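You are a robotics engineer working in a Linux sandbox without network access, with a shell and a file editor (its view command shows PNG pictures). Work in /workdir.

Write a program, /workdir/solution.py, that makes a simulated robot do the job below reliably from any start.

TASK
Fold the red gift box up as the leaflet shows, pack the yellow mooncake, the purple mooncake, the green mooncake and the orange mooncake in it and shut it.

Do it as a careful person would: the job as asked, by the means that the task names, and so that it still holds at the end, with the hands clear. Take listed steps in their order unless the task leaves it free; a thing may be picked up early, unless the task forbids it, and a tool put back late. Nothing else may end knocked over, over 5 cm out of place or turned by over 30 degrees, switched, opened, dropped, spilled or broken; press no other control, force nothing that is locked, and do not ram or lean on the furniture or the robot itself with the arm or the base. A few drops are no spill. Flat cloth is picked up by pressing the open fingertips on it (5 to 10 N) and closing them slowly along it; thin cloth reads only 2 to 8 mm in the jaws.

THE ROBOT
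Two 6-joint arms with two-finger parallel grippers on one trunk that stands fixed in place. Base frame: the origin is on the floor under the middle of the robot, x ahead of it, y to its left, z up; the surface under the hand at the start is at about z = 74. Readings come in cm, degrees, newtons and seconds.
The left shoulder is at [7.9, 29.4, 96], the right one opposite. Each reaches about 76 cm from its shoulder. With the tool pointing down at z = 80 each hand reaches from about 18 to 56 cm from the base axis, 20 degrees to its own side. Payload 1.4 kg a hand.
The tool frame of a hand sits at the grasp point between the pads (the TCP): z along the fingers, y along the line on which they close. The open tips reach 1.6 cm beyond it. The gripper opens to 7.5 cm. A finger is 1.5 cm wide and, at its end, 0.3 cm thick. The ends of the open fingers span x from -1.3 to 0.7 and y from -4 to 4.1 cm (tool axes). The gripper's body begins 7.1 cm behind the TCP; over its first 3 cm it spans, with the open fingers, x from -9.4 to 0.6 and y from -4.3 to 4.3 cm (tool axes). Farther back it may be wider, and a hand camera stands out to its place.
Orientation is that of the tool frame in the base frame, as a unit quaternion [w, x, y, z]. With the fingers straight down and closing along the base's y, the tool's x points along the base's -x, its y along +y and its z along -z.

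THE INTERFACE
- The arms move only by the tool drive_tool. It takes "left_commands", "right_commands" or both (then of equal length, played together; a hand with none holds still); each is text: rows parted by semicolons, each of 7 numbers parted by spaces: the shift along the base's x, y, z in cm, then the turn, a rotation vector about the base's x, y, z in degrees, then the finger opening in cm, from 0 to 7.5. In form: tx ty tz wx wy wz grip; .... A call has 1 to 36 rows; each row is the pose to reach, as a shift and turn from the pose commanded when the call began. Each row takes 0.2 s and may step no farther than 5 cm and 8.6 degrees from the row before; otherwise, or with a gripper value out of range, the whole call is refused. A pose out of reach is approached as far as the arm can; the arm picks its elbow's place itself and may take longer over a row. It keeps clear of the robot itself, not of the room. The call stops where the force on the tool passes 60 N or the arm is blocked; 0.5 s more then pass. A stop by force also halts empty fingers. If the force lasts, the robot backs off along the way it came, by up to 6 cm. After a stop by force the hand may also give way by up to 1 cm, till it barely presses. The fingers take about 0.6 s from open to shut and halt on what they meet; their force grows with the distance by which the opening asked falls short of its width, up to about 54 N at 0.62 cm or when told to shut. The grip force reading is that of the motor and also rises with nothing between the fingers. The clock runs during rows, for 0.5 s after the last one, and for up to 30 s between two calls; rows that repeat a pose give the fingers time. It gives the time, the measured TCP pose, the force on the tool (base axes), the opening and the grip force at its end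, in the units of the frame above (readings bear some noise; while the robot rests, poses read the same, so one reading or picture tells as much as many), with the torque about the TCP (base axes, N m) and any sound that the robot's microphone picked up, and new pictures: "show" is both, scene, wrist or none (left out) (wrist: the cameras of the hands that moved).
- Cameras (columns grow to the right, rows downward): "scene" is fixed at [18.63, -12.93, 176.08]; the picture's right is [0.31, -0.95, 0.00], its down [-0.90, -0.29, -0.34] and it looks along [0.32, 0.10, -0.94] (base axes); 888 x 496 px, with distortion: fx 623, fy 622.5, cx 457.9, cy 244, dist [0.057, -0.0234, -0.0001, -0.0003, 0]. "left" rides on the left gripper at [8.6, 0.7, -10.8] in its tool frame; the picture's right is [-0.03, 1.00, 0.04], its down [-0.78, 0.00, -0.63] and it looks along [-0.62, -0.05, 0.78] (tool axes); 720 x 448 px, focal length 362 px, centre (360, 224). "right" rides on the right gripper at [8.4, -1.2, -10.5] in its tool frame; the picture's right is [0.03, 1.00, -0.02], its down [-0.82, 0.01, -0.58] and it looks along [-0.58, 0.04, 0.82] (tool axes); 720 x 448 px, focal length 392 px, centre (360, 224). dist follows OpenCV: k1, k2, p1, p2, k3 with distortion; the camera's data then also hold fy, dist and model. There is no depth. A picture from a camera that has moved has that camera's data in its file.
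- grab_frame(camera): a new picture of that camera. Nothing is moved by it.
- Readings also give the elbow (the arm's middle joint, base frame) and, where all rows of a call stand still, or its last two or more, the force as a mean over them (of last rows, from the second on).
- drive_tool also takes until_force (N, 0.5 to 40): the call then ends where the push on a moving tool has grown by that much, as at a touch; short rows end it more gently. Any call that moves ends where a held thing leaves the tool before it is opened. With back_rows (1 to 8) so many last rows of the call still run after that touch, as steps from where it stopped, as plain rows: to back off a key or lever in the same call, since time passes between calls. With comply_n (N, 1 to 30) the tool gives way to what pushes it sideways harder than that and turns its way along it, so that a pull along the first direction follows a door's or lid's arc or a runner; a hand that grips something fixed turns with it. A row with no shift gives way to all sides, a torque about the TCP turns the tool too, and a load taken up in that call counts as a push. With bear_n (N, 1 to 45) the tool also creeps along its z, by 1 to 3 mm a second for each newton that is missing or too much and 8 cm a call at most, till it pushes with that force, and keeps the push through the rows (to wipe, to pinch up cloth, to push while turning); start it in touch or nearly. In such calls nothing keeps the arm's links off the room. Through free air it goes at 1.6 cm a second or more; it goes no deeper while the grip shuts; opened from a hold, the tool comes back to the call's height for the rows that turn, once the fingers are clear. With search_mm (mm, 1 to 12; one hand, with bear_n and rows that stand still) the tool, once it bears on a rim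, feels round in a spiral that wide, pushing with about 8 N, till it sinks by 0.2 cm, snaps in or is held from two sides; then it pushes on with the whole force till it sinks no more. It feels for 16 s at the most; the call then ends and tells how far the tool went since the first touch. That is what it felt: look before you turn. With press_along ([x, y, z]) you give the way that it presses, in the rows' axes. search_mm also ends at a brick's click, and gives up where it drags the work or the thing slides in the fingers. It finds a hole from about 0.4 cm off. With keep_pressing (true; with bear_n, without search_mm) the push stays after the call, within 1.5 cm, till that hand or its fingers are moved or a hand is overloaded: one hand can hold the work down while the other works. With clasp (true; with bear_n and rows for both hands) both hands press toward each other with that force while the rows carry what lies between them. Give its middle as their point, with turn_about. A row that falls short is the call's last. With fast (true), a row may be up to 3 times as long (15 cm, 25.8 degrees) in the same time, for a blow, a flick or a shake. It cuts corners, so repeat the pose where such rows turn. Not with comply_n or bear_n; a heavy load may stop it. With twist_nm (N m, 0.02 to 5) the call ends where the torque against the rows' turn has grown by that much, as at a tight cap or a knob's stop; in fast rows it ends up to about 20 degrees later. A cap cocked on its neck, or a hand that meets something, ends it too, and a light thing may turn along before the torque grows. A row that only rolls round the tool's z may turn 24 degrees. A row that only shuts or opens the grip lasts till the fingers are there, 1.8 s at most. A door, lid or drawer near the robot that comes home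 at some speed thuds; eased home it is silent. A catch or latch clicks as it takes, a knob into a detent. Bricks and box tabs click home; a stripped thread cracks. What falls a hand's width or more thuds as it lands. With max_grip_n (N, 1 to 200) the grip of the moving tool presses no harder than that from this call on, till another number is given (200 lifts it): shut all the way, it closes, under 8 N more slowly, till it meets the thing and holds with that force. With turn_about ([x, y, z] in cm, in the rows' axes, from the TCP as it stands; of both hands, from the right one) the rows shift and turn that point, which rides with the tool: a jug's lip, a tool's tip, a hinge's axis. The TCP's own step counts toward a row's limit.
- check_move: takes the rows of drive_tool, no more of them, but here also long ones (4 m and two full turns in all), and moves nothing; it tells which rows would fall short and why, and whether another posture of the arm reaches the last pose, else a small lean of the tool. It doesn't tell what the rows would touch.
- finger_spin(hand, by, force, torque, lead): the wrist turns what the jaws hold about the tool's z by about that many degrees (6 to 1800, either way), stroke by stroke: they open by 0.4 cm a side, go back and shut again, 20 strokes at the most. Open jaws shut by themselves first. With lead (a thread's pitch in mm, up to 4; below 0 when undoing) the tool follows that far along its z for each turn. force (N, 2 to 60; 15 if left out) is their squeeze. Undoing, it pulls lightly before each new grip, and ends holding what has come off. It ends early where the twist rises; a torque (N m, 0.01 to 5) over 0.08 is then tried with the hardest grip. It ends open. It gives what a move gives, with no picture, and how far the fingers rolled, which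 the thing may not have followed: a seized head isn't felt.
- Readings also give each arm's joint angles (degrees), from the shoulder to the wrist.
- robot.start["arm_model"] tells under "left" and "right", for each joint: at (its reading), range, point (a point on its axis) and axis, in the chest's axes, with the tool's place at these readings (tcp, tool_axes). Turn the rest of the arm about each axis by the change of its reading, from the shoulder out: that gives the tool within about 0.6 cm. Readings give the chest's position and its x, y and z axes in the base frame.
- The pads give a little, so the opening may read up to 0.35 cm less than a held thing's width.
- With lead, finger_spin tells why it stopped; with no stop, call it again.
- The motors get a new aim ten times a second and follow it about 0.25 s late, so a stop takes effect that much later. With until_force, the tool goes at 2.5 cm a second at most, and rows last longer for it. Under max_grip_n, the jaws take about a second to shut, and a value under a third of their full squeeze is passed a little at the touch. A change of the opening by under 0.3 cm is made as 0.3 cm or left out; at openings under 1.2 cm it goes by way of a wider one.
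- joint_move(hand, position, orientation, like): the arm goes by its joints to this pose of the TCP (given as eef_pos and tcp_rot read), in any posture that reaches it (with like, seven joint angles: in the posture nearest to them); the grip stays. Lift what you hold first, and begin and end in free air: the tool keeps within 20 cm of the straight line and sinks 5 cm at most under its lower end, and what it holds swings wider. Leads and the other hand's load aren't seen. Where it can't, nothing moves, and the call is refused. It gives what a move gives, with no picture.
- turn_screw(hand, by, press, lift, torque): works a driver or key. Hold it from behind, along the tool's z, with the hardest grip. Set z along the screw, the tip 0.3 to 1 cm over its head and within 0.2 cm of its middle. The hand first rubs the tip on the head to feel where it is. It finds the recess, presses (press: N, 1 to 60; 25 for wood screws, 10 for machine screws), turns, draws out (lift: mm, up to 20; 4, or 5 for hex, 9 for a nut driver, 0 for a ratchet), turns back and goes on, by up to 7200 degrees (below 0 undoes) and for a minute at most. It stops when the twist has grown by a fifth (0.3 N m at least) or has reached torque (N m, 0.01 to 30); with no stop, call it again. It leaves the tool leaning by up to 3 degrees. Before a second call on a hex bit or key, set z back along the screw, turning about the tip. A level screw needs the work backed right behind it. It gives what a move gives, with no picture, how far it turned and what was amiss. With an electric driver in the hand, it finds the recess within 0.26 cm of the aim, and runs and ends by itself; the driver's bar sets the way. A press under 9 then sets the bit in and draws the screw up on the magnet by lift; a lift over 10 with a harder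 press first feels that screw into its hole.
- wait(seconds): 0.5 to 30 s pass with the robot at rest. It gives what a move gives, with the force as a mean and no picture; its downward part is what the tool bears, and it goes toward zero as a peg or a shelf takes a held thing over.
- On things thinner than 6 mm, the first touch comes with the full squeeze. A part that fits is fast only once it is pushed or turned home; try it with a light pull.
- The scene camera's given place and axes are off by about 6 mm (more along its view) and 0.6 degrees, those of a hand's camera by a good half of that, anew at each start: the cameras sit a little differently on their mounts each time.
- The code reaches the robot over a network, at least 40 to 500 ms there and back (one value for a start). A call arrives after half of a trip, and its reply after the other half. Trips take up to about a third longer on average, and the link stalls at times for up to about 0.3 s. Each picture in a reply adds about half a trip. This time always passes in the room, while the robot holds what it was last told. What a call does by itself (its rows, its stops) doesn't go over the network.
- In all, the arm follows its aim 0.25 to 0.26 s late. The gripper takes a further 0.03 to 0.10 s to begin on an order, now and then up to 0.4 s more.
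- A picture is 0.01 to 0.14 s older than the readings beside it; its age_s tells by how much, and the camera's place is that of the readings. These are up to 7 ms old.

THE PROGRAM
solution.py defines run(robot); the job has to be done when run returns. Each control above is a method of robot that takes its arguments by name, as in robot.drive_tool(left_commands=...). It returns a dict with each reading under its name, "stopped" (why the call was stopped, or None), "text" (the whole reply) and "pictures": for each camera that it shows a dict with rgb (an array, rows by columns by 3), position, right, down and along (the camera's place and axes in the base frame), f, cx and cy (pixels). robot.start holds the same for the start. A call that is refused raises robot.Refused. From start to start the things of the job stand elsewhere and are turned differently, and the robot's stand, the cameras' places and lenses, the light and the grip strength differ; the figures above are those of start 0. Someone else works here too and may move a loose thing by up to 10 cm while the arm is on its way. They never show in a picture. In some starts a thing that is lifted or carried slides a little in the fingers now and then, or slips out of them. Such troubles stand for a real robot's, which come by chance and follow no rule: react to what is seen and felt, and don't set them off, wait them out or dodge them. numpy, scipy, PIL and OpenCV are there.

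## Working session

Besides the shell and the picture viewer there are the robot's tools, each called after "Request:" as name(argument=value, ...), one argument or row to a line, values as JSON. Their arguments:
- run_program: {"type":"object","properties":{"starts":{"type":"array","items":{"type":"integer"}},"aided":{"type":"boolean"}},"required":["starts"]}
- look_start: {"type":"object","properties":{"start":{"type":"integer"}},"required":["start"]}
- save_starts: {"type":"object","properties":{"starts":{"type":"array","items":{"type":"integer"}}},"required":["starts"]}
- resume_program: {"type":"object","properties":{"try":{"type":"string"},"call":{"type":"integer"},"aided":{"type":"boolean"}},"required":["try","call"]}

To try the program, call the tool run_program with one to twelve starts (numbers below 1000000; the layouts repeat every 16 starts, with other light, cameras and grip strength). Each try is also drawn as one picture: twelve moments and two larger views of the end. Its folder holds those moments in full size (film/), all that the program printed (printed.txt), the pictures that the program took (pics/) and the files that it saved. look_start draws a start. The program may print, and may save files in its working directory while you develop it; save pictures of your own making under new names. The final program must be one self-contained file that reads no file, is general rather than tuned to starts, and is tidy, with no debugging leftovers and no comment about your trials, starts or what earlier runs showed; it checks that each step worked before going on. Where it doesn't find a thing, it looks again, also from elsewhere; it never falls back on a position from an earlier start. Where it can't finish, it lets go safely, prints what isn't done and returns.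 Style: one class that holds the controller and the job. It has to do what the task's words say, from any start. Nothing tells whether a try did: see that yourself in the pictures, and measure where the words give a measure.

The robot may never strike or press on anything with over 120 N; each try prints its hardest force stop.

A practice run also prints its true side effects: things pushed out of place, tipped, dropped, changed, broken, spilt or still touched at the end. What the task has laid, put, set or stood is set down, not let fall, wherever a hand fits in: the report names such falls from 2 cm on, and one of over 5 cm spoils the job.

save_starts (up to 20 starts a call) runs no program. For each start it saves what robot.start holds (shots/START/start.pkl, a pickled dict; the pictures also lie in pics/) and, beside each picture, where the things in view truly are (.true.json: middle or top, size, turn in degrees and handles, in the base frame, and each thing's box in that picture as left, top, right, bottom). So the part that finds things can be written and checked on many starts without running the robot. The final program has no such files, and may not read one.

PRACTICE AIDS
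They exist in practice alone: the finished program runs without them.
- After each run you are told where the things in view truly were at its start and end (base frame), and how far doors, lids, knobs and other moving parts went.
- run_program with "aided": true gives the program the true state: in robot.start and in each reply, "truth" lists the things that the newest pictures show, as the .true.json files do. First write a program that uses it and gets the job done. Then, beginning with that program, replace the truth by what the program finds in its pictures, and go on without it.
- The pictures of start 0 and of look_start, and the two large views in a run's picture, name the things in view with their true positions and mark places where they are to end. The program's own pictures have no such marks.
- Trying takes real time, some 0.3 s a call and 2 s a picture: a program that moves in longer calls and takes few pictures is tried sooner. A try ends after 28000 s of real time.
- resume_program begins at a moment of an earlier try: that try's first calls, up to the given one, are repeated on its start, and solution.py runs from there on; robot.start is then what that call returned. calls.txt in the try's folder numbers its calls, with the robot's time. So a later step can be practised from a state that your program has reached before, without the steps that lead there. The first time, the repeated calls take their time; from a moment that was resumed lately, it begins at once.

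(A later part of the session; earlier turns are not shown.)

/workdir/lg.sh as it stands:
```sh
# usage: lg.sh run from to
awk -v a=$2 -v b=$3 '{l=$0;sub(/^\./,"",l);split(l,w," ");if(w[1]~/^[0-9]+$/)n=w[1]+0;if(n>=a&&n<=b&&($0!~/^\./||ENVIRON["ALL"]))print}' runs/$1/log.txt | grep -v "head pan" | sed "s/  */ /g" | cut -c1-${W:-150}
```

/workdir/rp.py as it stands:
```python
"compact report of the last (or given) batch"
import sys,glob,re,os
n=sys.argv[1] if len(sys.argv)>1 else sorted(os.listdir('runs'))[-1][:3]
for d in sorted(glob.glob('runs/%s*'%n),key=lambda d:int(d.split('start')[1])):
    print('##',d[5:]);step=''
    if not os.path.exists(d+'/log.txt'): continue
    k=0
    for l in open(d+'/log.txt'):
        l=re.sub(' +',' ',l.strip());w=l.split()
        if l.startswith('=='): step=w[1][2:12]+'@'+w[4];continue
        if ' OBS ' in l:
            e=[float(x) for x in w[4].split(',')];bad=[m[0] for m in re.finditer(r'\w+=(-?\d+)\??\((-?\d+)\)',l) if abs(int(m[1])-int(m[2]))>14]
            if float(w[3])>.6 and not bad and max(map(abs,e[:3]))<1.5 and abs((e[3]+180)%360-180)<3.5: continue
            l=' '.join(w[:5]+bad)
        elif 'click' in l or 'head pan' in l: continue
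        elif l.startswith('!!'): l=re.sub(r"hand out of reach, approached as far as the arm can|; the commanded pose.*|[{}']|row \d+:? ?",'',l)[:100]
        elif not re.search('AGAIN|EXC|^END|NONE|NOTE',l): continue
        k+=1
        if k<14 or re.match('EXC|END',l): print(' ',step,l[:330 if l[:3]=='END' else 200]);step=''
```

Request:
run_program(
  starts=[65,66,67,70,71,78],
  aided=true,
)

```text
start 65: the program ran to its end; ended at 2086 s after 1117 calls; force stops 0; side effects: none; picture: runs/137_start65/film.png
truly, at the start (base frame, cm): red gift box middle [30.5, -1.2, 73.3], turned -144.0 degrees; yellow mooncake middle [48.1, -42.2, 74.3], turned -24.0 degrees; red gift box inside top [30.7, -1.5, 73.5], turned -144.0 degrees; purple mooncake middle [36.5, 33.5, 74.3], turned 79.0 degrees; green mooncake middle [40.3, -34.8, 74.3], turned 64.0 degrees; orange mooncake middle [59.5, 36.4, 74.3], turned -41.0 degrees; red gift box left front ear middle [34.9, 13.7, 73.3], turned to -0.0 degrees (shut 90.0, open 0.0); red gift box front wall middle [24.9, 6.5, 73.3], turned to 0.0 degrees (shut 90.0, open 0.0); red gift box back wall middle [36.2, -8.9, 73.3], turned to -0.0 degrees (shut 90.0, open 0.0); red gift box left outer wall middle [41.0, 6.5, 73.3], turned to 0.0 degrees (shut 90.0, open 0.0); red gift box right back ear middle [26.1, -16.1, 73.3], turned to 0.0 degrees (shut 90.0, open 0.0); red gift box left wall top middle [43.8, 8.6, 73.3], turned to 0.0 degrees (shut 90.0, open 0.0); red gift box right outer wall middle [20.0, -8.9, 73.3], turned to 0.0 degrees (shut 90.0, open 0.0); red gift box right lid wing middle [32.9, -23.1, 73.3], turned to 0.0 degrees (shut 90.0, open 0.0); red gift box lid middle [41.7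, -16.5, 73.3], turned to -0.0 degrees (shut 90.0, open 0.0); red gift box left inner wall middle [46.6, 10.6, 73.3], turned to 0.0 degrees (shut 90.0, open 0.0)
truly, at the end (base frame, cm): red gift box middle [38.5, 8.4, 73.3], turned -88.0 degrees; yellow mooncake middle [42.2, 2.2, 74.6], turned 2.0 degrees; red gift box inside top [38.9, 8.4, 73.5], turned -88.0 degrees; purple mooncake middle [35.3, 7.4, 74.6], turned 92.0 degrees; green mooncake middle [36.5, 2.1, 74.6], turned 2.0 degrees; orange mooncake middle [41.2, 7.6, 74.6], turned -88.0 degrees; red gift box tuck flap middle [37.5, 8.3, 91.0], turned to 71.8 degrees (shut 90.0, open 0.0); red gift box left lid wing middle [40.2, 17.6, 84.7], turned to 79.4 degrees (shut 90.0, open 0.0); red gift box lid middle [42.6, 8.5, 85.4], turned to 22.7 degrees (shut 90.0, open 0.0); red gift box left wall top middle [38.3, 17.9, 79.7], turned to 80.9 degrees (shut 90.0, open 0.0); red gift box left inner wall middle [38.3, 17.5, 76.6], turned to 98.4 degrees (shut 90.0, open 0.0); red gift box front wall middle [32.1, 8.2, 76.5], turned to 89.5 degrees (shut 90.0, open 0.0); red gift box left outer wall middle [38.2, 18.2, 76.5], turned to 89.6 degrees (shut 90.0, open 0.0); red gift box right lid wing middle [40.6, -0.1, 84.7], turned to 94.9 degrees (shut 90.0, open 0.0); red gift box left back ear middle [41.8, 18.0, 76.4], turned to 89.6 degrees (shut 90.0, open 0.0); red gift box right wall top middle [38.8, -1.1, 79.6], turned to 93.9 degrees (shut 90.0, open 0.0)
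truly, parts that move: red gift box left front ear turns from 90 (shut) to 0 (open) degrees: -0 at the start, -3.2 to 162 on the way, 89.6 at the end; red gift box front wall turns from 90 (shut) to 0 (open) degrees: 0 at the start, -1.6 to 137 on the way, 89.5 at the end; red gift box back wall turns from 90 (shut) to 0 (open) degrees: -0 at the start, -0.4 to 118 on the way, 89.4 at the end; red gift box left outer wall turns from 90 (shut) to 0 (open) degrees: 0 at the start, -0.1 to 91.1 on the way, 89.6 at the end; red gift box right back ear turns from 90 (shut) to 0 (open) degrees: 0 at the start, 0 to 150 on the way, 89.6 at the end; red gift box left wall top turns from 90 (shut) to 0 (open) degrees: 0 at the start, 0 to 87.9 on the way, 80.9 at the end; red gift box right outer wall turns from 90 (shut) to 0 (open) degrees: 0 at the start, -0.1 to 90.5 on the way, 89.6 at the end; red gift box right lid wing turns from 90 (shut) to 0 (open) degrees: 0 at the start, -1.1 to 159.2 on the way, 94.9 at the end
In trying to tuck the lid in, the left hand was stopped: row 1 (row 1: joint 4, 5, 6 at its end (1 is at the shoulder); short by 0.4 cm and 6.0 degrees).
In trying to tuck the lid in, the box is not to be made out.
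In trying to tuck the lid in, the box is not to be made out.
In trying to tuck the lid in, the box is not to be made out.

start 66: the program ran to its end; ended at 2636 s after 1367 calls; force stops 0; side effects: none; picture: runs/137_start66/film.png
truly, at the start (base frame, cm): red gift box middle [31.3, 3.1, 75.1], turned -77.0 degrees; yellow mooncake middle [47.7, -17.3, 76.1], turned -56.0 degrees; red gift box inside top [31.7, 3.2, 75.2], turned -77.0 degrees; purple mooncake middle [26.5, 32.5, 76.1], turned -9.0 degrees; green mooncake middle [37.4, -28.9, 76.1], turned -58.0 degrees; orange mooncake middle [45.0, 39.2, 76.1], turned -109.0 degrees; red gift box right outer wall middle [34.2, -9.6, 75.1], turned to 0.0 degrees (shut 90.0, open 0.0); red gift box right wall top middle [34.9, -13.0, 75.1], turned to 0.0 degrees (shut 90.0, open 0.0); red gift box right front ear middle [24.8, -11.0, 75.1], turned to -0.0 degrees (shut 90.0, open 0.0); red gift box right inner wall middle [35.7, -16.3, 75.1], turned to 0.0 degrees (shut 90.0, open 0.0); red gift box left outer wall middle [28.4, 15.8, 75.1], turned to 0.0 degrees (shut 90.0, open 0.0); red gift box left wall top middle [27.6, 19.2, 75.1], turned to 0.0 degrees (shut 90.0, open 0.0); red gift box right back ear middle [43.2, -6.8, 75.1], turned to 0.0 degrees (shut 90.0, open 0.0); red gift box left inner wall middle [26.8, 22.5, 75.1], turned to 0.0 degrees (shut 90.0, open 0.0); red gift box left back ear middle [37.7, 17.3, 75.1], turned to 0.0 degrees (shut 90.0, open 0.0); red gift box front wall middle [22.0, 1.0, 75.1], turned to 0.0 degrees (shut 90.0, open 0.0)
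truly, at the end (base frame, cm): red gift box middle [45.9, -4.5, 75.1], turned -87.0 degrees; red gift box right wall top middle [46.4, -14.1, 81.3], turned to 93.7 degrees (shut 90.0, open 0.0); red gift box right outer wall middle [46.4, -14.4, 78.2], turned to 89.6 degrees (shut 90.0, open 0.0); red gift box right inner wall middle [46.4, -13.7, 78.2], turned to 85.7 degrees (shut 90.0, open 0.0); red gift box right lid wing middle [46.4, -13.0, 78.8], turned to 96.5 degrees (shut 90.0, open 0.0); red gift box left wall top middle [45.4, 5.0, 81.4], turned to 88.8 degrees (shut 90.0, open 0.0); red gift box front wall middle [39.5, -4.9, 78.2], turned to 89.3 degrees (shut 90.0, open 0.0); red gift box tuck flap middle [39.8, -4.9, 78.1], turned to 88.2 degrees (shut 90.0, open 0.0); red gift box lid middle [46.0, -4.5, 81.1], turned to 91.4 degrees (shut 90.0, open 0.0); red gift box left outer wall middle [45.4, 5.3, 78.2], turned to 89.6 degrees (shut 90.0, open 0.0); red gift box left inner wall middle [45.4, 4.6, 78.3], turned to 90.6 degrees (shut 90.0, open 0.0); red gift box left lid wing middle [45.5, 3.8, 78.8], turned to 98.7 degrees (shut 90.0, open 0.0); red gift box back wall middle [52.2, -4.2, 78.2], turned to 90.7 degrees (shut 90.0, open 0.0); leaflet middle [70.9, 14.2, 88.2], turned -74.0 degrees
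truly, parts that move: red gift box right outer wall turns from 90 (shut) to 0 (open) degrees: 0 at the start, -0.1 to 91.2 on the way, 89.6 at the end; red gift box right wall top turns from 90 (shut) to 0 (open) degrees: 0 at the start, 0 to 94.9 on the way, 93.7 at the end; red gift box right front ear turns from 90 (shut) to 0 (open) degrees: -0 at the start, -2.3 to 156.9 on the way, 89.6 at the end; red gift box right inner wall turns from 90 (shut) to 0 (open) degrees: 0 at the start, 0 to 131.2 on the way, 85.7 at the end; red gift box left outer wall turns from 90 (shut) to 0 (open) degrees: 0 at the start, -0.1 to 90.6 on the way, 89.6 at the end; red gift box left wall top turns from 90 (shut) to 0 (open) degrees: 0 at the start, 0 to 94.4 on the way, 88.8 at the end; red gift box right back ear turns from 90 (shut) to 0 (open) degrees: 0 at the start, 0 to 148.4 on the way, 89.6 at the end; red gift box left inner wall turns from 90 (shut) to 0 (open) degrees: 0 at the start, 0 to 140.7 on the way, 90.6 at the end
In trying to pack the orange mooncake, the orange mooncake cannot be picked up.

start 67: the program ran to its end; ended at 1464 s after 862 calls; force stops 0; side effects: none; picture: runs/137_start67/film.png
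truly, at the start (base frame, cm): red gift box middle [41.1, -5.2, 75.0], turned -87.0 degrees; yellow mooncake middle [69.1, 21.0, 76.2], turned -87.0 degrees; red gift box inside top [41.5, -5.2, 75.2], turned -87.0 degrees; purple mooncake middle [35.0, -37.3, 76.2], turned 88.0 degrees; green mooncake middle [35.6, 38.4, 76.2], turned 167.0 degrees; orange mooncake middle [59.6, -29.0, 76.2], turned 36.0 degrees; red gift box right front ear middle [32.4, -18.1, 75.0], turned to -0.0 degrees (shut 90.0, open 0.0); red gift box left front ear middle [30.9, 6.6, 75.0], turned to -0.0 degrees (shut 90.0, open 0.0); red gift box front wall middle [31.6, -5.7, 75.0], turned to 0.0 degrees (shut 90.0, open 0.0); red gift box right outer wall middle [41.9, -18.2, 75.0], turned to 0.0 degrees (shut 90.0, open 0.0); red gift box right wall top middle [42.1, -21.6, 75.0], turned to 0.0 degrees (shut 90.0, open 0.0); red gift box right inner wall middle [42.3, -25.1, 75.0], turned to 0.0 degrees (shut 90.0, open 0.0); red gift box left wall top middle [40.1, 11.3, 75.0], turned to 0.0 degrees (shut 90.0, open 0.0); red gift box left outer wall middle [40.3, 7.8, 75.0], turned to 0.0 degrees (shut 90.0, open 0.0); red gift box left inner wall middle [39.9, 14.7, 75.0], turned to 0.0 degrees (shut 90.0, open 0.0); red gift box right back ear middle [51.2, -17.0, 75.0], turned to 0.0 degrees (shut 90.0, open 0.0)
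truly, at the end (base frame, cm): red gift box right wall top middle [43.0, -11.4, 81.3], turned to 93.7 degrees (shut 90.0, open 0.0); red gift box right outer wall middle [43.0, -11.8, 78.2], turned to 89.6 degrees (shut 90.0, open 0.0); red gift box right inner wall middle [43.0, -11.0, 78.2], turned to 85.7 degrees (shut 90.0, open 0.0); red gift box right lid wing middle [43.0, -10.3, 78.8], turned to 97.4 degrees (shut 90.0, open 0.0); red gift box left wall top middle [43.0, 7.6, 81.3], turned to 91.0 degrees (shut 90.0, open 0.0); red gift box left outer wall middle [43.0, 7.9, 78.2], turned to 89.6 degrees (shut 90.0, open 0.0); red gift box left inner wall middle [43.0, 7.2, 78.2], turned to 88.4 degrees (shut 90.0, open 0.0); red gift box left lid wing middle [43.0, 6.6, 78.8], turned to 94.7 degrees (shut 90.0, open 0.0); red gift box lid middle [43.1, -1.9, 81.1], turned to 91.3 degrees (shut 90.0, open 0.0); red gift box front wall middle [36.6, -1.9, 78.2], turned to 89.3 degrees (shut 90.0, open 0.0); red gift box tuck flap middle [36.9, -1.9, 78.1], turned to 88.2 degrees (shut 90.0, open 0.0); red gift box back wall middle [49.4, -1.9, 78.2], turned to 90.8 degrees (shut 90.0, open 0.0)
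truly, parts that move: red gift box right front ear turns from 90 (shut) to 0 (open) degrees: -0 at the start, -1.8 to 148.3 on the way, 89.6 at the end; red gift box left front ear turns from 90 (shut) to 0 (open) degrees: -0 at the start, -2.7 to 152.6 on the way, 89.6 at the end; red gift box front wall turns from 90 (shut) to 0 (open) degrees: 0 at the start, -1.6 to 135.9 on the way, 89.3 at the end; red gift box right outer wall turns from 90 (shut) to 0 (open) degrees: 0 at the start, -0.1 to 91.7 on the way, 89.6 at the end; red gift box right wall top turns from 90 (shut) to 0 (open) degrees: 0 at the start, 0 to 94.9 on the way, 93.7 at the end; red gift box right inner wall turns from 90 (shut) to 0 (open) degrees: 0 at the start, 0 to 130.4 on the way, 85.7 at the end; red gift box left wall top turns from 90 (shut) to 0 (open) degrees: 0 at the start, -0.1 to 95 on the way, 91 at the end; red gift box left outer wall turns from 90 (shut) to 0 (open) degrees: 0 at the start, -0.1 to 90.5 on the way, 89.6 at the end

start 70: the program ran to its end; ended at 1692 s after 917 calls; force stops 0; side effects: none; picture: runs/137_start70/film.png
truly, at the start (base frame, cm): red gift box middle [45.2, 13.5, 73.2], turned -53.0 degrees; yellow mooncake middle [69.6, -20.7, 74.2], turned 40.0 degrees; red gift box inside top [45.5, 13.8, 73.4], turned -53.0 degrees; purple mooncake middle [53.0, 46.9, 74.2], turned -135.0 degrees; green mooncake middle [58.6, -10.8, 74.2], turned 88.0 degrees; orange mooncake middle [39.5, 40.7, 74.2], turned -163.0 degrees; red gift box left inner wall middle [33.1, 29.3, 73.2], turned to 0.0 degrees (shut 90.0, open 0.0); red gift box left wall top middle [35.2, 26.6, 73.2], turned to 0.0 degrees (shut 90.0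, open 0.0); red gift box left outer wall middle [37.3, 23.8, 73.2], turned to 0.0 degrees (shut 90.0, open 0.0); red gift box left back ear middle [45.2, 29.1, 73.2], turned to 0.0 degrees (shut 90.0, open 0.0); red gift box left front ear middle [30.2, 17.6, 73.2], turned to -0.0 degrees (shut 90.0, open 0.0); red gift box left lid wing middle [53.6, 33.9, 73.2], turned to 0.0 degrees (shut 90.0, open 0.0)
truly, at the end (base frame, cm): red gift box middle [44.6, 0.0, 73.2], turned -90.0 degrees; red gift box right wall top middle [44.6, -9.5, 79.5], turned to 93.3 degrees (shut 90.0, open 0.0); red gift box left wall top middle [44.6, 9.6, 79.5], turned to 89.4 degrees (shut 90.0, open 0.0); red gift box right outer wall middle [44.6, -9.8, 76.4], turned to 89.6 degrees (shut 90.0, open 0.0); red gift box right inner wall middle [44.6, -9.1, 76.4], turned to 86.0 degrees (shut 90.0, open 0.0); red gift box left outer wall middle [44.6, 9.9, 76.4], turned to 89.6 degrees (shut 90.0, open 0.0); red gift box right lid wing middle [44.6, -8.3, 77.0], turned to 98.4 degrees (shut 90.0, open 0.0); red gift box left inner wall middle [44.6, 9.2, 76.4], turned to 90.0 degrees (shut 90.0, open 0.0); red gift box left lid wing middle [44.6, 8.6, 76.9], turned to 93.2 degrees (shut 90.0, open 0.0); red gift box lid middle [44.6, 0.0, 79.3], turned to 91.1 degrees (shut 90.0, open 0.0); red gift box front wall middle [38.1, 0.1, 76.4], turned to 89.3 degrees (shut 90.0, open 0.0); red gift box tuck flap middle [38.4, 0.1, 76.3], turned to 88.5 degrees (shut 90.0, open 0.0); red gift box back wall middle [50.9, 0.0, 76.4], turned to 91.0 degrees (shut 90.0, open 0.0)
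truly, parts that move: red gift box left inner wall turns from 90 (shut) to 0 (open) degrees: 0 at the start, 0 to 129.7 on the way, 90 at the end; red gift box left wall top turns from 90 (shut) to 0 (open) degrees: 0 at the start, 0 to 93.9 on the way, 89.4 at the end; red gift box left outer wall turns from 90 (shut) to 0 (open) degrees: 0 at the start, -0.1 to 91.7 on the way, 89.6 at the end; red gift box left back ear turns from 90 (shut) to 0 (open) degrees: 0 at the start, 0 to 148.4 on the way, 89.6 at the end; red gift box left front ear turns from 90 (shut) to 0 (open) degrees: -0 at the start, -1.6 to 147.6 on the way, 89.6 at the end; red gift box left lid wing turns from 90 (shut) to 0 (open) degrees: 0 at the start, 0 to 162.3 on the way, 93.2 at the end; red gift box right front ear turns from 90 (shut) to 0 (open) degrees: -0 at the start, -2.1 to 151 on the way, 89.6 at the end; red gift box back wall turns from 90 (shut) to 0 (open) degrees: -0 at the start, -0 to 110.9 on the way, 91 at the end

start 71: the program ran to its end; ended at 1486 s after 903 calls; force stops 0; side effects: none; picture: runs/137_start71/film.png
truly, at the start (base frame, cm): red gift box middle [41.7, 15.5, 75.0], turned -70.0 degrees; yellow mooncake middle [61.6, 51.1, 76.0], turned 44.0 degrees; red gift box inside top [42.0, 15.7, 75.2], turned -70.0 degrees; purple mooncake middle [50.2, -21.0, 76.0], turned -5.0 degrees; green mooncake middle [70.4, 4.7, 76.0], turned -14.0 degrees; orange mooncake middle [49.6, 43.8, 76.0], turned 20.0 degrees; red gift box left inner wall middle [34.7, 34.2, 75.0], turned to 0.0 degrees (shut 90.0, open 0.0); red gift box left wall top middle [35.9, 31.0, 75.0], turned to 0.0 degrees (shut 90.0, open 0.0); red gift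 box left front ear middle [28.5, 23.8, 75.0], turned to -0.0 degrees (shut 90.0, open 0.0); red gift box left outer wall middle [37.1, 27.7, 75.0], turned to 0.0 degrees (shut 90.0, open 0.0); red gift box left back ear middle [46.2, 30.4, 75.0], turned to 0.0 degrees (shut 90.0, open 0.0)
truly, at the end (base frame, cm): red gift box left wall top middle [44.0, 11.7, 81.3], turned to 89.0 degrees (shut 90.0, open 0.0); red gift box left outer wall middle [44.0, 12.0, 78.2], turned to 89.6 degrees (shut 90.0, open 0.0); red gift box left inner wall middle [44.1, 11.3, 78.2], turned to 90.3 degrees (shut 90.0, open 0.0); red gift box left lid wing middle [44.1, 10.6, 78.7], turned to 94.7 degrees (shut 90.0, open 0.0); red gift box right wall top middle [44.8, -7.4, 81.3], turned to 93.7 degrees (shut 90.0, open 0.0); red gift box right outer wall middle [44.8, -7.7, 78.2], turned to 89.6 degrees (shut 90.0, open 0.0); red gift box right inner wall middle [44.7, -7.0, 78.2], turned to 85.7 degrees (shut 90.0, open 0.0); red gift box right lid wing middle [44.7, -6.3, 78.7], turned to 95.1 degrees (shut 90.0, open 0.0); red gift box lid middle [44.5, 2.2, 81.1], turned to 91.3 degrees (shut 90.0, open 0.0); red gift box front wall middle [38.0, 1.9, 78.1], turned to 89.5 degrees (shut 90.0, open 0.0); red gift box tuck flap middle [38.3, 1.9, 78.0], turned to 88.3 degrees (shut 90.0, open 0.0); red gift box back wall middle [50.8, 2.4, 78.2], turned to 90.8 degrees (shut 90.0, open 0.0)
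truly, parts that move: red gift box left inner wall turns from 90 (shut) to 0 (open) degrees: 0 at the start, -0.2 to 130.5 on the way, 90.3 at the end; red gift box left wall top turns from 90 (shut) to 0 (open) degrees: 0 at the start, 0 to 92.7 on the way, 89 at the end; red gift box left front ear turns from 90 (shut) to 0 (open) degrees: -0 at the start, -1.7 to 149.7 on the way, 89.6 at the end; red gift box left outer wall turns from 90 (shut) to 0 (open) degrees: 0 at the start, -0.4 to 92 on the way, 89.6 at the end; red gift box left back ear turns from 90 (shut) to 0 (open) degrees: 0 at the start, 0 to 147.5 on the way, 89.6 at the end; red gift box right inner wall turns from 90 (shut) to 0 (open) degrees: 0 at the start, 0 to 139.6 on the way, 85.7 at the end; red gift box right front ear turns from 90 (shut) to 0 (open) degrees: -0 at the start, -2.4 to 149.3 on the way, 89.6 at the end; red gift box right wall top turns from 90 (shut) to 0 (open) degrees: 0 at the start, 0 to 95.1 on the way, 93.7 at the end

start 78: the program ran to its end; ended at 1501 s after 918 calls; force stops 1, the hardest at 60 N; side effects: none; picture: runs/137_start78/film.png
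truly, at the start (base frame, cm): red gift box middle [40.5, 7.6, 73.6], turned -72.0 degrees; yellow mooncake middle [30.8, 35.0, 74.8], turned 172.0 degrees; red gift box inside top [40.9, 7.7, 73.8], turned -72.0 degrees; purple mooncake middle [48.5, 38.0, 74.8], turned -158.0 degrees; green mooncake middle [60.0, -24.8, 74.8], turned -163.0 degrees; orange mooncake middle [37.1, -24.3, 74.8], turned 81.0 degrees; red gift box right front ear middle [35.5, -7.1, 73.6], turned to -0.0 degrees (shut 90.0, open 0.0); red gift box left front ear middle [27.7, 16.4, 73.6], turned to -0.0 degrees (shut 90.0, open 0.0); red gift box right outer wall middle [44.6, -4.7, 73.6], turned to 0.0 degrees (shut 90.0, open 0.0); red gift box front wall middle [31.5, 4.6, 73.6], turned to 0.0 degrees (shut 90.0, open 0.0); red gift box right wall top middle [45.7, -8.0, 73.6], turned to 0.0 degrees (shut 90.0, open 0.0); red gift box right inner wall middle [46.8, -11.3, 73.6], turned to 0.0 degrees (shut 90.0, open 0.0); red gift box left outer wall middle [36.4, 19.9, 73.6], turned to 0.0 degrees (shut 90.0, open 0.0); red gift box left wall top middle [35.3, 23.3, 73.6], turned to 0.0 degrees (shut 90.0, open 0.0); red gift box left inner wall middle [34.3, 26.5, 73.6], turned to 0.0 degrees (shut 90.0, open 0.0); red gift box left back ear middle [45.6, 22.3, 73.6], turned to 0.0 degrees (shut 90.0, open 0.0)
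truly, at the end (base frame, cm): red gift box left wall top middle [45.2, 10.2, 80.0], turned to 86.6 degrees (shut 90.0, open 0.0); red gift box left front ear middle [41.6, 10.1, 76.7], turned to 89.6 degrees (shut 90.0, open 0.0); red gift box right wall top middle [45.5, -8.8, 79.9], turned to 93.8 degrees (shut 90.0, open 0.0); red gift box left outer wall middle [45.2, 10.5, 76.8], turned to 89.6 degrees (shut 90.0, open 0.0); red gift box left inner wall middle [45.2, 9.8, 76.9], turned to 92.8 degrees (shut 90.0, open 0.0); red gift box left lid wing middle [45.2, 9.1, 77.4], turned to 96.1 degrees (shut 90.0, open 0.0); red gift box right outer wall middle [45.5, -9.2, 76.8], turned to 89.6 degrees (shut 90.0, open 0.0); red gift box right inner wall middle [45.5, -8.5, 76.8], turned to 85.6 degrees (shut 90.0, open 0.0); red gift box right lid wing middle [45.5, -7.9, 77.4], turned to 93.8 degrees (shut 90.0, open 0.0); red gift box front wall middle [38.9, 0.6, 76.8], turned to 89.4 degrees (shut 90.0, open 0.0); red gift box lid middle [45.4, 0.7, 79.7], turned to 91.5 degrees (shut 90.0, open 0.0); red gift box tuck flap middle [39.2, 0.6, 76.7], turned to 88.1 degrees (shut 90.0, open 0.0); red gift box back wall middle [51.7, 0.8, 76.8], turned to 90.6 degrees (shut 90.0, open 0.0)
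truly, parts that move: red gift box right front ear turns from 90 (shut) to 0 (open) degrees: -0 at the start, -3.4 to 153.9 on the way, 89.6 at the end; red gift box left front ear turns from 90 (shut) to 0 (open) degrees: -0 at the start, -2.9 to 147.8 on the way, 89.6 at the end; red gift box right outer wall turns from 90 (shut) to 0 (open) degrees: 0 at the start, -0.1 to 90.5 on the way, 89.6 at the end; red gift box front wall turns from 90 (shut) to 0 (open) degrees: 0 at the start, -1.1 to 136.7 on the way, 89.4 at the end; red gift box right wall top turns from 90 (shut) to 0 (open) degrees: 0 at the start, 0 to 95 on the way, 93.8 at the end; red gift box right inner wall turns from 90 (shut) to 0 (open) degrees: 0 at the start, 0 to 139.8 on the way, 85.6 at the end; red gift box left outer wall turns from 90 (shut) to 0 (open) degrees: 0 at the start, -0.1 to 90.5 on the way, 89.6 at the end; red gift box left wall top turns from 90 (shut) to 0 (open) degrees: 0 at the start, 0 to 91.4 on the way, 86.6 at the end
In trying to fold the front wall, the right hand was stopped: stopped in row 4 (right hand): the force on the tool passed its limit at 60 N (the readings are from after the stop); the commanded pose is now the measured one.
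```

```bash
cd /workdir; python3 rp.py 137 | grep -v "MEAS.*NONE" | cut -c1-200 | head -70
```

```text
## 137_start65
  pack_cakes@667 NOTE not in box 741
   -- pack the orange mooncake 741 AGAIN1
  close_box(@963 !! stopped: stopped in (left hand): the held thing left the tool
   !! stopped: stopped in (left hand): the held thing left the tool
   !! stopped: stopped in (left hand): the held thing left the tool
   1050 OBS ls 0.86 0.2,-0.2,-0.0,-0.2 lid=90?(64)
   -- tuck the lid in 1053 AGAIN1
   EXC Unfinished('I could not tuck the lid in') [('close_box', 2012), ('until', 92), ('until', 1858)]
   END 1117 t2084 box(38.5 8.4 73.3 2 t0) yel[3.5 -6.3 1.3] pur[-3.2 -0.9 1.3] gre[-2.2 -6.2 1.3] ora[2.7 -0.9 1.3] lfe=90 fw=90 bw=89 low=90 rbe=90 lwt=81 row=90 rlw=95 lid=23 liw=98 lbe=90 tf=72 rfe
## 137_start66
  pack_cakes@547 NOTE not in box 584
   -- pack the orange mooncake 584 AGAIN1
   NOTE not in box 655
   -- pack the orange mooncake 655 AGAIN2
  clear_hand@1363 END 1367 t2635 box(45.9 -4.5 75.1 3 t0) yel[3.3 -3.5 1.3] pur[-2.3 3.6 1.3] gre[-2.3 -3.5 1.3] ora[3.3 3.6 1.3] row=90 rwt=94 rfe=90 riw=86 low=90 lwt=89 rbe=90 liw=90 lbe=90 fw=89 l
## 137_start67
  fold_end_w@120 !! stopped: stopped in (right hand): the held thing left the tool
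  fold_side_@399 452 OBS ls 0.84 0.7,-0.6,-0.5,-0.4 rlw=28?(3)
   476 OBS ls 0.89 0.9,-0.3,-0.5,0.1 rlw=28?(12)
   487 OBS ls 0.81 0.6,-0.3,-0.5,-0.6 rlw=28?(12)
  clear_hand@858 END 862 t1464 box(43.0 -1.9 75.0 0 t0) yel[3.4 3.5 1.5] pur[3.4 -3.6 1.5] gre[-2.2 3.7 1.5] ora[-2.2 -3.8 1.5] rfe=90 lfe=90 fw=89 row=90 rwt=94 riw=86 lwt=91 low=90 liw=88 rbe=90 lbe
## 137_start70
  fold_end_w@156 !! stopped: stopped in (left hand): the held thing left the tool
  fold_lid_f@743 795 OBS ls 0.86 0.2,-0.3,-0.0,-0.6 llw=112?(93)
  close_box(@846 849 OBS ls 0.84 0.1,-0.4,-0.0,-0.7 llw=111?(93)
  clear_hand@913 END 917 t1692 box(44.6 0.0 73.2 0 t0) yel[-1.8 -3.7 1.3] pur[3.5 3.5 1.3] gre[3.5 -3.6 1.3] ora[-1.8 3.2 1.3] liw=90 lwt=89 low=90 lbe=90 lfe=90 llw=93 rfe=90 bw=91 fw=89 lid=91 row=9
## 137_start71
  fold_side_@447 495 OBS rs 0.83 0.1,-0.1,-0.1,-0.7 llw=28?(8)
  fold_lid_f@736 783 OBS ls 0.85 0.2,-0.3,-0.0,0.5 llw=112?(95)
   789 OBS ls 0.79 0.2,-0.3,-0.0,0.4 llw=112?(95)
  clear_hand@899 END 903 t1486 box(44.4 2.1 75.0 2 t0) yel[-2.6 -3.9 1.3] pur[3.3 -3.6 1.3] gre[-2.6 3.8 1.3] ora[3.2 3.9 1.3] liw=90 lwt=89 lfe=90 low=90 lbe=90 riw=86 rfe=90 rwt=94 fw=90 bw=91 llw=9
## 137_start78
  fold_end_w@159 !! stopped: stopped in (left hand): the held thing left the tool
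   !! stopped: stopped in (right hand): the force on the tool passed its limit at 60 N (the readings ar
   NOTE 276 the right hand was stopped: stopped in row 4 (right hand): the force on the tool passed it
   !! stops so far: 1, the hardest at 60 N
   !! stops so far: 1, the hardest at 60 N
   !! stops so far: 1, the hardest at 60 N
   !! stops so far: 1, the hardest at 60 N
   !! stops so far: 1, the hardest at 60 N
   !! stops so far: 1, the hardest at 60 N
   !! stops so far: 1, the hardest at 60 N
   !! stops so far: 1, the hardest at 60 N
   NOTE refind 284
   !! stops so far: 1, the hardest at 60 N
  clear_hand@913 END 918 t1500 box(45.3 0.7 73.6 1 t0) yel[-2.4 3.8 1.5] pur[3.4 3.7 1.5] gre[-2.5 -3.5 1.5] ora[3.3 -3.5 1.5] rfe=90 lfe=90 row=90 fw=89 rwt=94 riw=86 low=90 lwt=87 liw=93 lbe=90 bw=9
```

```bash
cd /workdir && sed -i 's/^\(.*\)$/\1/' rp.py; W=170 sh lg.sh 137_start65 655 1120 | grep -v "settle\|MEAS\|steer r\|pick\|squeeze\|follow" | sed 's/lfe=90 lbe=90//;s/rfe=90 rbe=90//;s/low=[^ ]* lwt=[^ ]* liw=[^ ]*//;s/row=[^ ]* rwt=[^ ]*//' | awk '/OBS|box\(|\[|NOTE|!!|--|==/' | cut -c1-150 | head -120
```

```text
 662 slide_box r -0.8,9.9,1.8 e -0.1,0.1,-0.0 w0.9 box(43.2 5.4 73.5 -12 t1)
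 667 OBS ls 0.87 0.4,-0.5,-0.1,0.2 fw=88 bw=88  llw=22    riw=93(88) 0.4s
== s.pack_cakes() from call 667 t 1271.4
-- pack the yellow mooncake 667 
 685 OBS rs 0.84 0.3,-0.2,-0.1,0.1 fw=88 bw=88  llw=23    riw=93(88) 0.1s
 692 put l 1.8,3.4,1.5 e 0.2,-0.1,0.1 w5.3 table:0.0 ora[2.2 3.5 2.1]
 695 put l 3.8,3.6,1.6 e 0.3,0.1,0.3 w5.3 table:-0.1 box(43.6 5.3 73.3 -12 t0) ora[3.5 3.5 2.1] bw=89
 698 put l 3.5,3.6,0.9 e 0.0,0.1,0.1 w5.3 table:-0.6 ora[3.3 3.6 1.4]
 699 put l 3.8,3.4,1.0 e 0.3,-0.1,0.3 w6.2 table:-0.6 box(43.6 5.6 73.3 -13 t0)
-- pack the orange mooncake 703 
 720 OBS ls 0.80 0.4,-0.2,-0.1,0.4 fw=88 bw=88  llw=21    riw=93 0.1s
 727 put r 1.7,3.6,1.5 e 0.0,-0.4,0.1 w5.3 table:-0.0 yel[2.5 -3.5 2.0]
 732 put r 3.3,3.8,1.4 e -0.2,-0.2,0.1 w5.3 table:-0.1 yel[3.6 -3.5 1.9]
 738 put r 1.9,3.9,10.1 e 0.2,-0.0,0.4 w7.5 ora[3.4 3.6 1.3]
NOTE not in box 741
-- pack the orange mooncake 741 AGAIN1
 760 OBS rs 0.83 0.4,-0.2,-0.1,-0.9 fw=89 bw=88  llw=23    riw=93(88) 0.1s
 767 put l 1.9,-3.5,1.4 e -0.0,0.1,-0.2 w5.3 table:0.2 yel[2.0 -3.3 1.4]
 770 put l 3.8,-3.7,1.4 e 0.1,-0.1,0.0 w5.3 table:0.1 box(44.2 4.5 73.3 -8 t0) yel[3.5 -3.5 1.4]
 775 put l 4.1,-3.6,1.4 e 0.4,-0.1,0.5 w5.3 table:-0.4 box(44.5 4.4 73.3 -8 t0)
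 778 put l 1.7,-3.5,9.8 e -0.2,0.1,-0.0 w7.5 ora[3.4 4.2 1.3]
-- pack the purple mooncake 780 
 797 OBS rs 0.88 0.4,-0.2,-0.1,-0.6 fw=89 bw=88  llw=23    riw=93(88) 0.1s
 813 put l -1.2,3.4,1.4 e -0.1,-0.2,0.1 w5.3 arm:-1.7 table:0.2 box(44.8 4.4 73.3 -9 t0) pur(43.5 8.0 75.0 81 t0)
 821 put l -1.5,3.6,9.9 e 0.2,0.0,0.1 w7.5 pur[-1.9 3.5 1.3]
-- pack the green mooncake 823 
 842 OBS ls 0.84 0.4,-0.2,-0.1,0.4 fw=89 bw=88  llw=21    riw=93(88) 0.1s
 861 put r -1.3,3.9,1.2 e 0.1,0.2,-0.0 w5.3 arm:-2.3 table:0.1 box(45.4 4.2 73.3 -8 t0) gre(43.0 0.7 75.3 -9 t1)
 866 put r -1.7,3.7,9.9 e 0.3,-0.1,0.2 w7.5 gre[-2.0 -3.7 1.3]
== s.fold_lid_flaps() from call 869 t 1607.1
-- fold the tuck flap 869 
 872 OBS ls 0.83 0.2,-0.5,-0.1,-0.2 fw=88 bw=88  llw=21    riw=93 0.1s
 883 OBS ls 0.89 0.3,-0.5,-0.1,0.1 fw=88 bw=88  llw=22    riw=93(90) 0.1s
 889 twist l 5.2,5.7,18.9 e 0.4,-0.5,0.9 w0.3 LIM4 box(45.7 4.6 74.0 -9 t4) tf=116
 891 twist l 5.1,6.2,20.0 e 0.3,0.0,0.2 w0.2 LIM4 box(45.4 4.4 73.5 -8 t1) tf=71 riw=90
 895 OBS ls 0.89 0.3,-0.6,-0.2,-0.5 fw=89 bw=87 tf=73  llw=22    riw=93(90) 0.2s
-- fold the left lid wing 895 
-- fold the left lid wing 895 
 901 twist l 4.2,8.0,10.9 e 0.0,-0.1,-0.1 w0.2 box(45.4 4.1 73.4 -8 t0) llw=104
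 907 OBS ls 0.88 0.3,-0.5,-0.1,0.1 fw=89 bw=88 tf=73?  llw=57    riw=93(90) 0.2s
 916 fold_wing l 5.4,14.8,11.1 e -0.3,0.0,-0.2 w5.0 LIM4 box(45.5 3.8 73.3 -8 t0) llw=96
 919 OBS ls 0.85 0.2,-0.3,-0.1,-0.1 fw=89 bw=88 tf=70  llw=100?(96)    riw=93(89) 0.3s
 922 OBS ls 0.89 0.2,-0.3,-0.1,-0.0 fw=89 bw=88 tf=69  llw=97    riw=93(89) 0.2s
-- fold the right lid wing 922 
-- fold the right lid wing 922 
 926 OBS rs 0.82 0.4,-0.2,-0.1,-0.3 fw=89 bw=89 tf=69  llw=95    riw=93(90) 0.2s
 936 OBS rs 0.84 0.5,-0.3,-0.1,-0.6 fw=89 bw=89 tf=70?  llw=95    riw=93(90) 0.1s
 941 twist r 3.9,7.6,10.9 e -0.1,-0.4,-0.1 w0.2 box(45.7 4.1 73.3 -7 t0) rlw=104
 947 OBS rs 0.82 0.5,-0.2,-0.1,-0.8 fw=89 bw=90 tf=67  llw=95   rlw=57  riw=93(90) 0.4s
 954 fold_wing r 6.1,5.9,11.2 e 0.1,0.3,-0.1 w1.2 box(45.8 4.4 73.3 -7 t0) rlw=159
 959 OBS rs 0.82 0.3,-0.2,-0.1,-0.0 fw=89 bw=90 tf=68?  llw=95   rlw=100?  riw=93(90) 0.3s
 962 OBS rs 0.82 0.4,-0.1,-0.1,0.2 fw=89 bw=90 tf=68  llw=95   rlw=97  riw=93(90) 0.2s
== s.close_box() from call 963 t 1801.1
-- tuck the lid in 963 
-- slide the box into reach 963 
 974 slide_box l -4.2,11.0,3.9 e -0.1,0.2,-0.1 w0.9 box(42.4 6.2 73.4 -12 t0)
 975 slide_box l -2.3,9.6,3.4 e -0.7,0.2,-0.4 w0.9 box(42.1 6.4 73.3 -13 t0)
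 979 OBS ls 0.76 0.2,-0.3,-0.1,-0.3 fw=89 bw=89 tf=69  llw=98   rlw=93  riw=93 0.2s
 982 OBS ls 0.76 0.2,-0.3,-0.0,0.1 fw=89 bw=89 tf=69?  llw=97   rlw=92(95)  riw=93 0.2s
 991 OBS ls 0.84 0.4,-0.3,-0.0,-0.3 fw=89 bw=89 tf=67  llw=97   rlw=92(95)  riw=93(86) 0.2s
 !! {'stopped': 'stopped in row 1 (left hand): the held thing left the tool; the commanded pose is now the measured one'}
 1022 steer l -1.2,-1.1,13.6 e 2.2,-0.1,1.9 w3.7 box(41.8 6.3 73.3 -12 t0) tf=130
 !! {'stopped': 'stopped in row 1 (left hand): the held thing left the tool; the commanded pose is now the measured one'}
 !! {'stopped': 'stopped in row 14 (left hand): the held thing left the tool; the commanded pose is now the measured one'}
 1041 let_go r -5.8,12.4,8.9 e -1.4,0.8,-3.6 w4.0 box(39.9 2.1 74.2 -21 t5)
 1042 shut_lid l -5.6,-0.8,6.6 e 0.4,0.2,-0.6 w4.5 box(41.9 5.9 73.3 -18 t0) yel[3.3 -4.8 1.3] pur[-2.4 2.7 1.3] gre[-2.2 -5.0 1.3] ora[3.1 3.4 1.3] l
 1043 press_lid l -6.1,-0.7,6.5 e -0.0,0.3,-0.3 w4.5 box(41.3 6.1 73.3 -19 t0)
 1046 let_go l -5.9,0.2,14.0 e -0.0,-0.1,-0.1 w4.7 box(41.7 5.9 73.3 -19 t0) lid=64 tf=103
 1050 OBS ls 0.86 0.2,-0.2,-0.0,-0.2 fw=89 bw=89 lid=90?(64) tf=99(103)  llw=97?   rlw=92?(95)  riw=93(
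 1053 OBS ls 0.85 0.2,-0.2,-0.0,-0.2 fw=89 bw=90 lid=65 tf=100(103)  llw=98?   rlw=92?(95)  riw=93(
-- tuck the lid in 1053 AGAIN1
 1056 OBS ls 0.79 0.3,-0.2,-0.0,-0.2 fw=89 bw=92 lid=62 tf=103  llw=98?   rlw=93  riw=93(86) 0.3s
 1063 OBS ls 0.82 0.3,-0.3,-0.0,-0.4 fw=89 bw=90 lid=57 tf=91  llw=98?   rlw=93?(99)  riw=93(86) 0.
 !! {'left hand out of reach, approached as far as the arm can': 'row 4 (row 4: joint 4, 5, 6 at its end (1 is at the shoulder); short by 0.3 cm and 5
 !! {'left hand out of reach, approached as far as the arm can': 'row 1 (row 1: joint 4, 5, 6 at its end (1 is at the shoulder); short by 0.5 cm and 7
 !! {'left hand out of reach, approached as far as the arm can': 'row 1 (row 1: joint 4, 5, 6 at its end (1 is at the shoulder); short by 0.5 cm and 6
 !! {'left hand out of reach, approached as far as the arm can': 'row 1 (row 1: joint 4, 5, 6 at its end (1 is at the shoulder); short by 0.4 cm and 6
NOTE 1087 the left hand was stopped: row 1 (row 1: joint 4, 5, 6 at its end (1 is at the shoulder); 
 1088 let_go l -0.4,7.4,23.0 e -0.4,-0.9,-2.5 w5.5 LIM456 box(39.8 8.6 74.3 -5 t5) lid=1 tf=62 llw=91
 1089 travel l -17.4,23.7,24.1 e 0.5,0.1,0.2 w7.5 box(38.7 9.8 75.7 0 t14) yel[3.5 -6.5 -0.3] pur[-3.3 -1.3 1.0] gre[-2.2 -6.5 -0.3] ora[2.6 -1.3 1.0]
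 1091 let_go r -3.4,11.3,13.4 e 0.2,-0.3,0.6 w4.0 box(38.5 8.4 73.3 2 t0) yel[3.5 -6.3 1.3] gre[-2.2 -6.2 1.3] llw=79
NOTE refind 1094
 1099 OBS lrs 0.16 5.5,10.6,-0.0,-66.4 fw=89 bw=90? lid=57?(23) tf=91?(72)  llw=98?(79)   rlw=93?  
 1099 OBS lrs 0.24 13.5,-30.4,-0.0,-39.4 fw=89 bw=90? lid=57?(23) tf=91?(72)  llw=98?(79)   rlw=93? 
NOTE refind 1103
 1108 OBS lrs 0.21 5.5,10.6,-0.0,-66.4 fw=89 bw=90? lid=57?(23) tf=91?(72)  llw=98?(79)   rlw=93?  
 1108 OBS lrs 0.30 13.5,-30.4,-0.0,-39.4 fw=89 bw=90? lid=57?(23) tf=91?(72)  llw=98?(79)   rlw=93? 
NOTE refind 1112
 1117 OBS lrs 0.15 5.5,10.6,-0.0,-66.4 fw=89 bw=90? lid=57?(23) tf=91?(72)  llw=98?(79)   rlw=93?  
 1117 OBS lrs 0.28 -0.5,16.6,-0.0,-66.4 fw=89 bw=90? lid=57?(23) tf=91?(72)  llw=98?(79)   rlw=93? 
EXC Unfinished('I could not tuck the lid in') [('close_box', 2012), ('until', 92), ('until', 1858)]
END 1117 t2084 box(38.5 8.4 73.3 2 t0) yel[3.5 -6.3 1.3] pur[-3.2 -0.9 1.3] gre[-2.2 -6.2 1.3] ora[2.7 -0.9 1.3] lfe=90 fw=90 bw=89 low=90 rbe=90 lwt=
```

```bash
cd /workdir; W=140 sh lg.sh 137_start65 983 1048 | grep -v "settle\|MEAS\|OBS" | awk '!/steer r/ || /box|=/' | cut -c1-140; grep -E "^10(1[0-9]|2[0-9]) " runs/137_start65/joints.txt | grep left | cut -c1-170
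```

```text
 984 hold_rim r -3.2,9.2,7.9 e 0.1,0.0,0.1 w4.0 
 988 hold_rim r -3.9,9.1,6.5 e -0.6,-0.1,-0.4 w3.9 rwt=94 riw=86
 992 travel l 6.0,0.1,21.5 e -0.1,-0.3,-0.1 w5.0 LIM4 
 993 shut_lid l 5.5,-0.9,20.8 e -0.4,-0.0,0.5 w5.0 LIM4 
 994 steer r -4.0,9.0,6.5 e -0.5,-0.2,-0.4 w3.9 lid=0
 995 steer l 5.4,-1.0,20.5 e -0.5,0.0,0.4 w5.0 LIM4 
 997 steer l 3.5,-1.0,19.2 e -0.7,0.0,-0.5 w5.0 LIM4 lid=6 tf=83
 999 steer l 2.9,-1.0,18.9 e 0.4,-0.0,0.0 w5.0 lid=9
 1001 steer l 1.3,-1.1,18.0 e 0.5,-0.1,-0.0 w5.0 lid=16
 1002 steer r -4.0,9.0,6.5 e -0.6,-0.2,-0.4 w3.9 tf=85
 1003 steer l -0.4,-1.0,16.7 e 0.2,-0.0,-0.2 w5.0 lid=25
 1005 steer l -1.9,-1.0,15.4 e 0.0,-0.0,-0.1 w5.0 lid=31
 1007 steer l -2.2,-1.0,15.0 e 0.8,-0.0,0.8 w5.0 lid=33 tf=87
 1009 steer l -2.3,-1.0,14.4 e 1.6,-0.0,1.4 w5.0 tf=97
 1011 steer l -2.2,-1.0,14.1 e 1.7,-0.0,1.4 w4.8 tf=103
 1013 steer l -2.1,-1.0,13.9 e 1.7,-0.0,1.4 w4.6 tf=108
 1015 steer l -1.9,-1.1,13.7 e 1.8,-0.1,1.4 w4.3 tf=114
 1017 steer l -1.7,-1.1,13.6 e 1.9,-0.1,1.5 w4.3 tf=118
 1019 steer l -1.6,-1.1,13.5 e 1.9,-0.1,1.6 w4.0 tf=124
 !! {'stopped': 'stopped in row 1 (left hand): the held thing left the tool; the commanded pose is now the measured one'}
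 1022 steer l -1.2,-1.1,13.6 e 2.2,-0.1,1.9 w3.7 box(41.8 6.3 73.3 -12 t0) tf=130
 !! {'stopped': 'stopped in row 1 (left hand): the held thing left the tool; the commanded pose is now the measured one'}
 1025 steer l -1.2,-0.9,13.6 e 2.1,0.1,2.0 w3.5 tf=136
 1027 steer l -1.3,-1.1,13.5 e 2.1,-0.1,2.2 w3.5 tf=138
 1029 steer l -1.3,-1.0,13.4 e 2.5,-0.0,2.7 w3.7 
 1031 steer l -1.1,-1.0,13.4 e 2.9,-0.0,3.2 w3.7 tf=143
 1033 steer l -1.0,-1.0,13.3 e 3.2,-0.0,3.6 w3.7 tf=146
 1035 steer l -0.9,-1.0,13.2 e 3.5,-0.0,4.1 w3.9 
 1037 steer l -0.8,-1.0,13.2 e 3.8,-0.0,4.7 w3.9 tf=150
 1039 shut_lid l -1.0,-1.1,13.3 e 3.8,-0.1,4.9 w3.9 tf=144
 !! {'stopped': 'stopped in row 14 (left hand): the held thing left the tool; the commanded pose is now the measured one'}
 1041 let_go r -5.8,12.4,8.9 e -1.4,0.8,-3.6 w4.0 box(39.9 2.1 74.2 -21 t5)
 1042 shut_lid l -5.6,-0.8,6.6 e 0.4,0.2,-0.6 w4.5 box(41.9 5.9 73.3 -18 t0) yel[3.3 -4.8 1.3] pur[-2.4 2.7 1.3] gre[-2.2 -5.0 1.3] ora[3.1 
 1043 press_lid l -6.1,-0.7,6.5 e -0.0,0.3,-0.3 w4.5 box(41.3 6.1 73.3 -19 t0)
 1044 press_lid l -6.1,-0.7,6.3 e 0.0,0.3,-0.3 w4.7 
 1046 let_go l -5.9,0.2,14.0 e -0.0,-0.1,-0.1 w4.7 box(41.7 5.9 73.3 -19 t0) lid=64 tf=103
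1011 steer left -34.86 23.79 9.74 -45.92 -14.87 -63.87 -34.5 22.4 9.3 -48.2 -13.8 -64.3 -1.0 -1.0 1.0 -1.0 1.0 1.0 -1.2 -0.1 -5.8
1013 steer left -35.68 20.6 15.74 -52.95 -12.99 -63.5 -35.3 19.3 15.5 -55.6 -11.9 -64.0 -1.0 -1.0 1.0 -1.0 1.0 1.0 -1.1 -0.3 -6.8
1015 steer left -36.55 17.74 21.5 -60.05 -11.0 -63.27 -36.1 16.5 21.4 -63.3 -10.0 -63.9 -1.0 -1.0 1.0 -1.0 1.0 1.0 -0.6 -0.5 -6.9
1017 steer left -37.46 15.24 27.05 -67.3 -8.89 -63.18 -37.0 14.2 26.8 -70.6 -7.7 -63.6 -1.0 -1.0 1.0 -1.0 1.0 1.0 -0.1 -0.6 -6.8
1019 steer left -38.41 13.15 32.42 -74.78 -6.67 -63.26 -37.9 12.1 32.5 -78.8 -5.5 -63.6 -1.0 -1.0 1.0 -1.0 1.0 0.8 0.4 -0.8 -6.6
1022 steer left -39.4 11.54 37.63 -82.61 -4.35 -63.53 -38.7 10.7 37.6 -87.5 -3.1 -64.2 -1.0 -1.0 1.0 -1.0 1.0 0.13 0.9 -1.0 -6.2
1025 steer left -40.44 10.51 42.66 -90.9 -1.92 -64.02 -39.5 9.8 41.8 -94.3 -0.9 -64.7 -1.0 -1.0 1.0 -1.0 1.0 -1.0 1.3 -1.1 -5.6
1027 steer left -41.06 10.39 45.37 -95.25 -0.79 -64.12 -40.3 9.6 44.5 -98.9 0.4 -65.1 -1.0 -1.0 1.0 -1.0 1.0 -1.0 1.3 -1.2 -5.5
1029 steer left -41.79 10.64 48.27 -100.07 0.38 -64.18 -40.9 9.6 47.2 -104.1 1.9 -65.4 -1.0 -0.38 1.0 -1.0 1.0 -1.0 1.3 -1.2 -5.6
```

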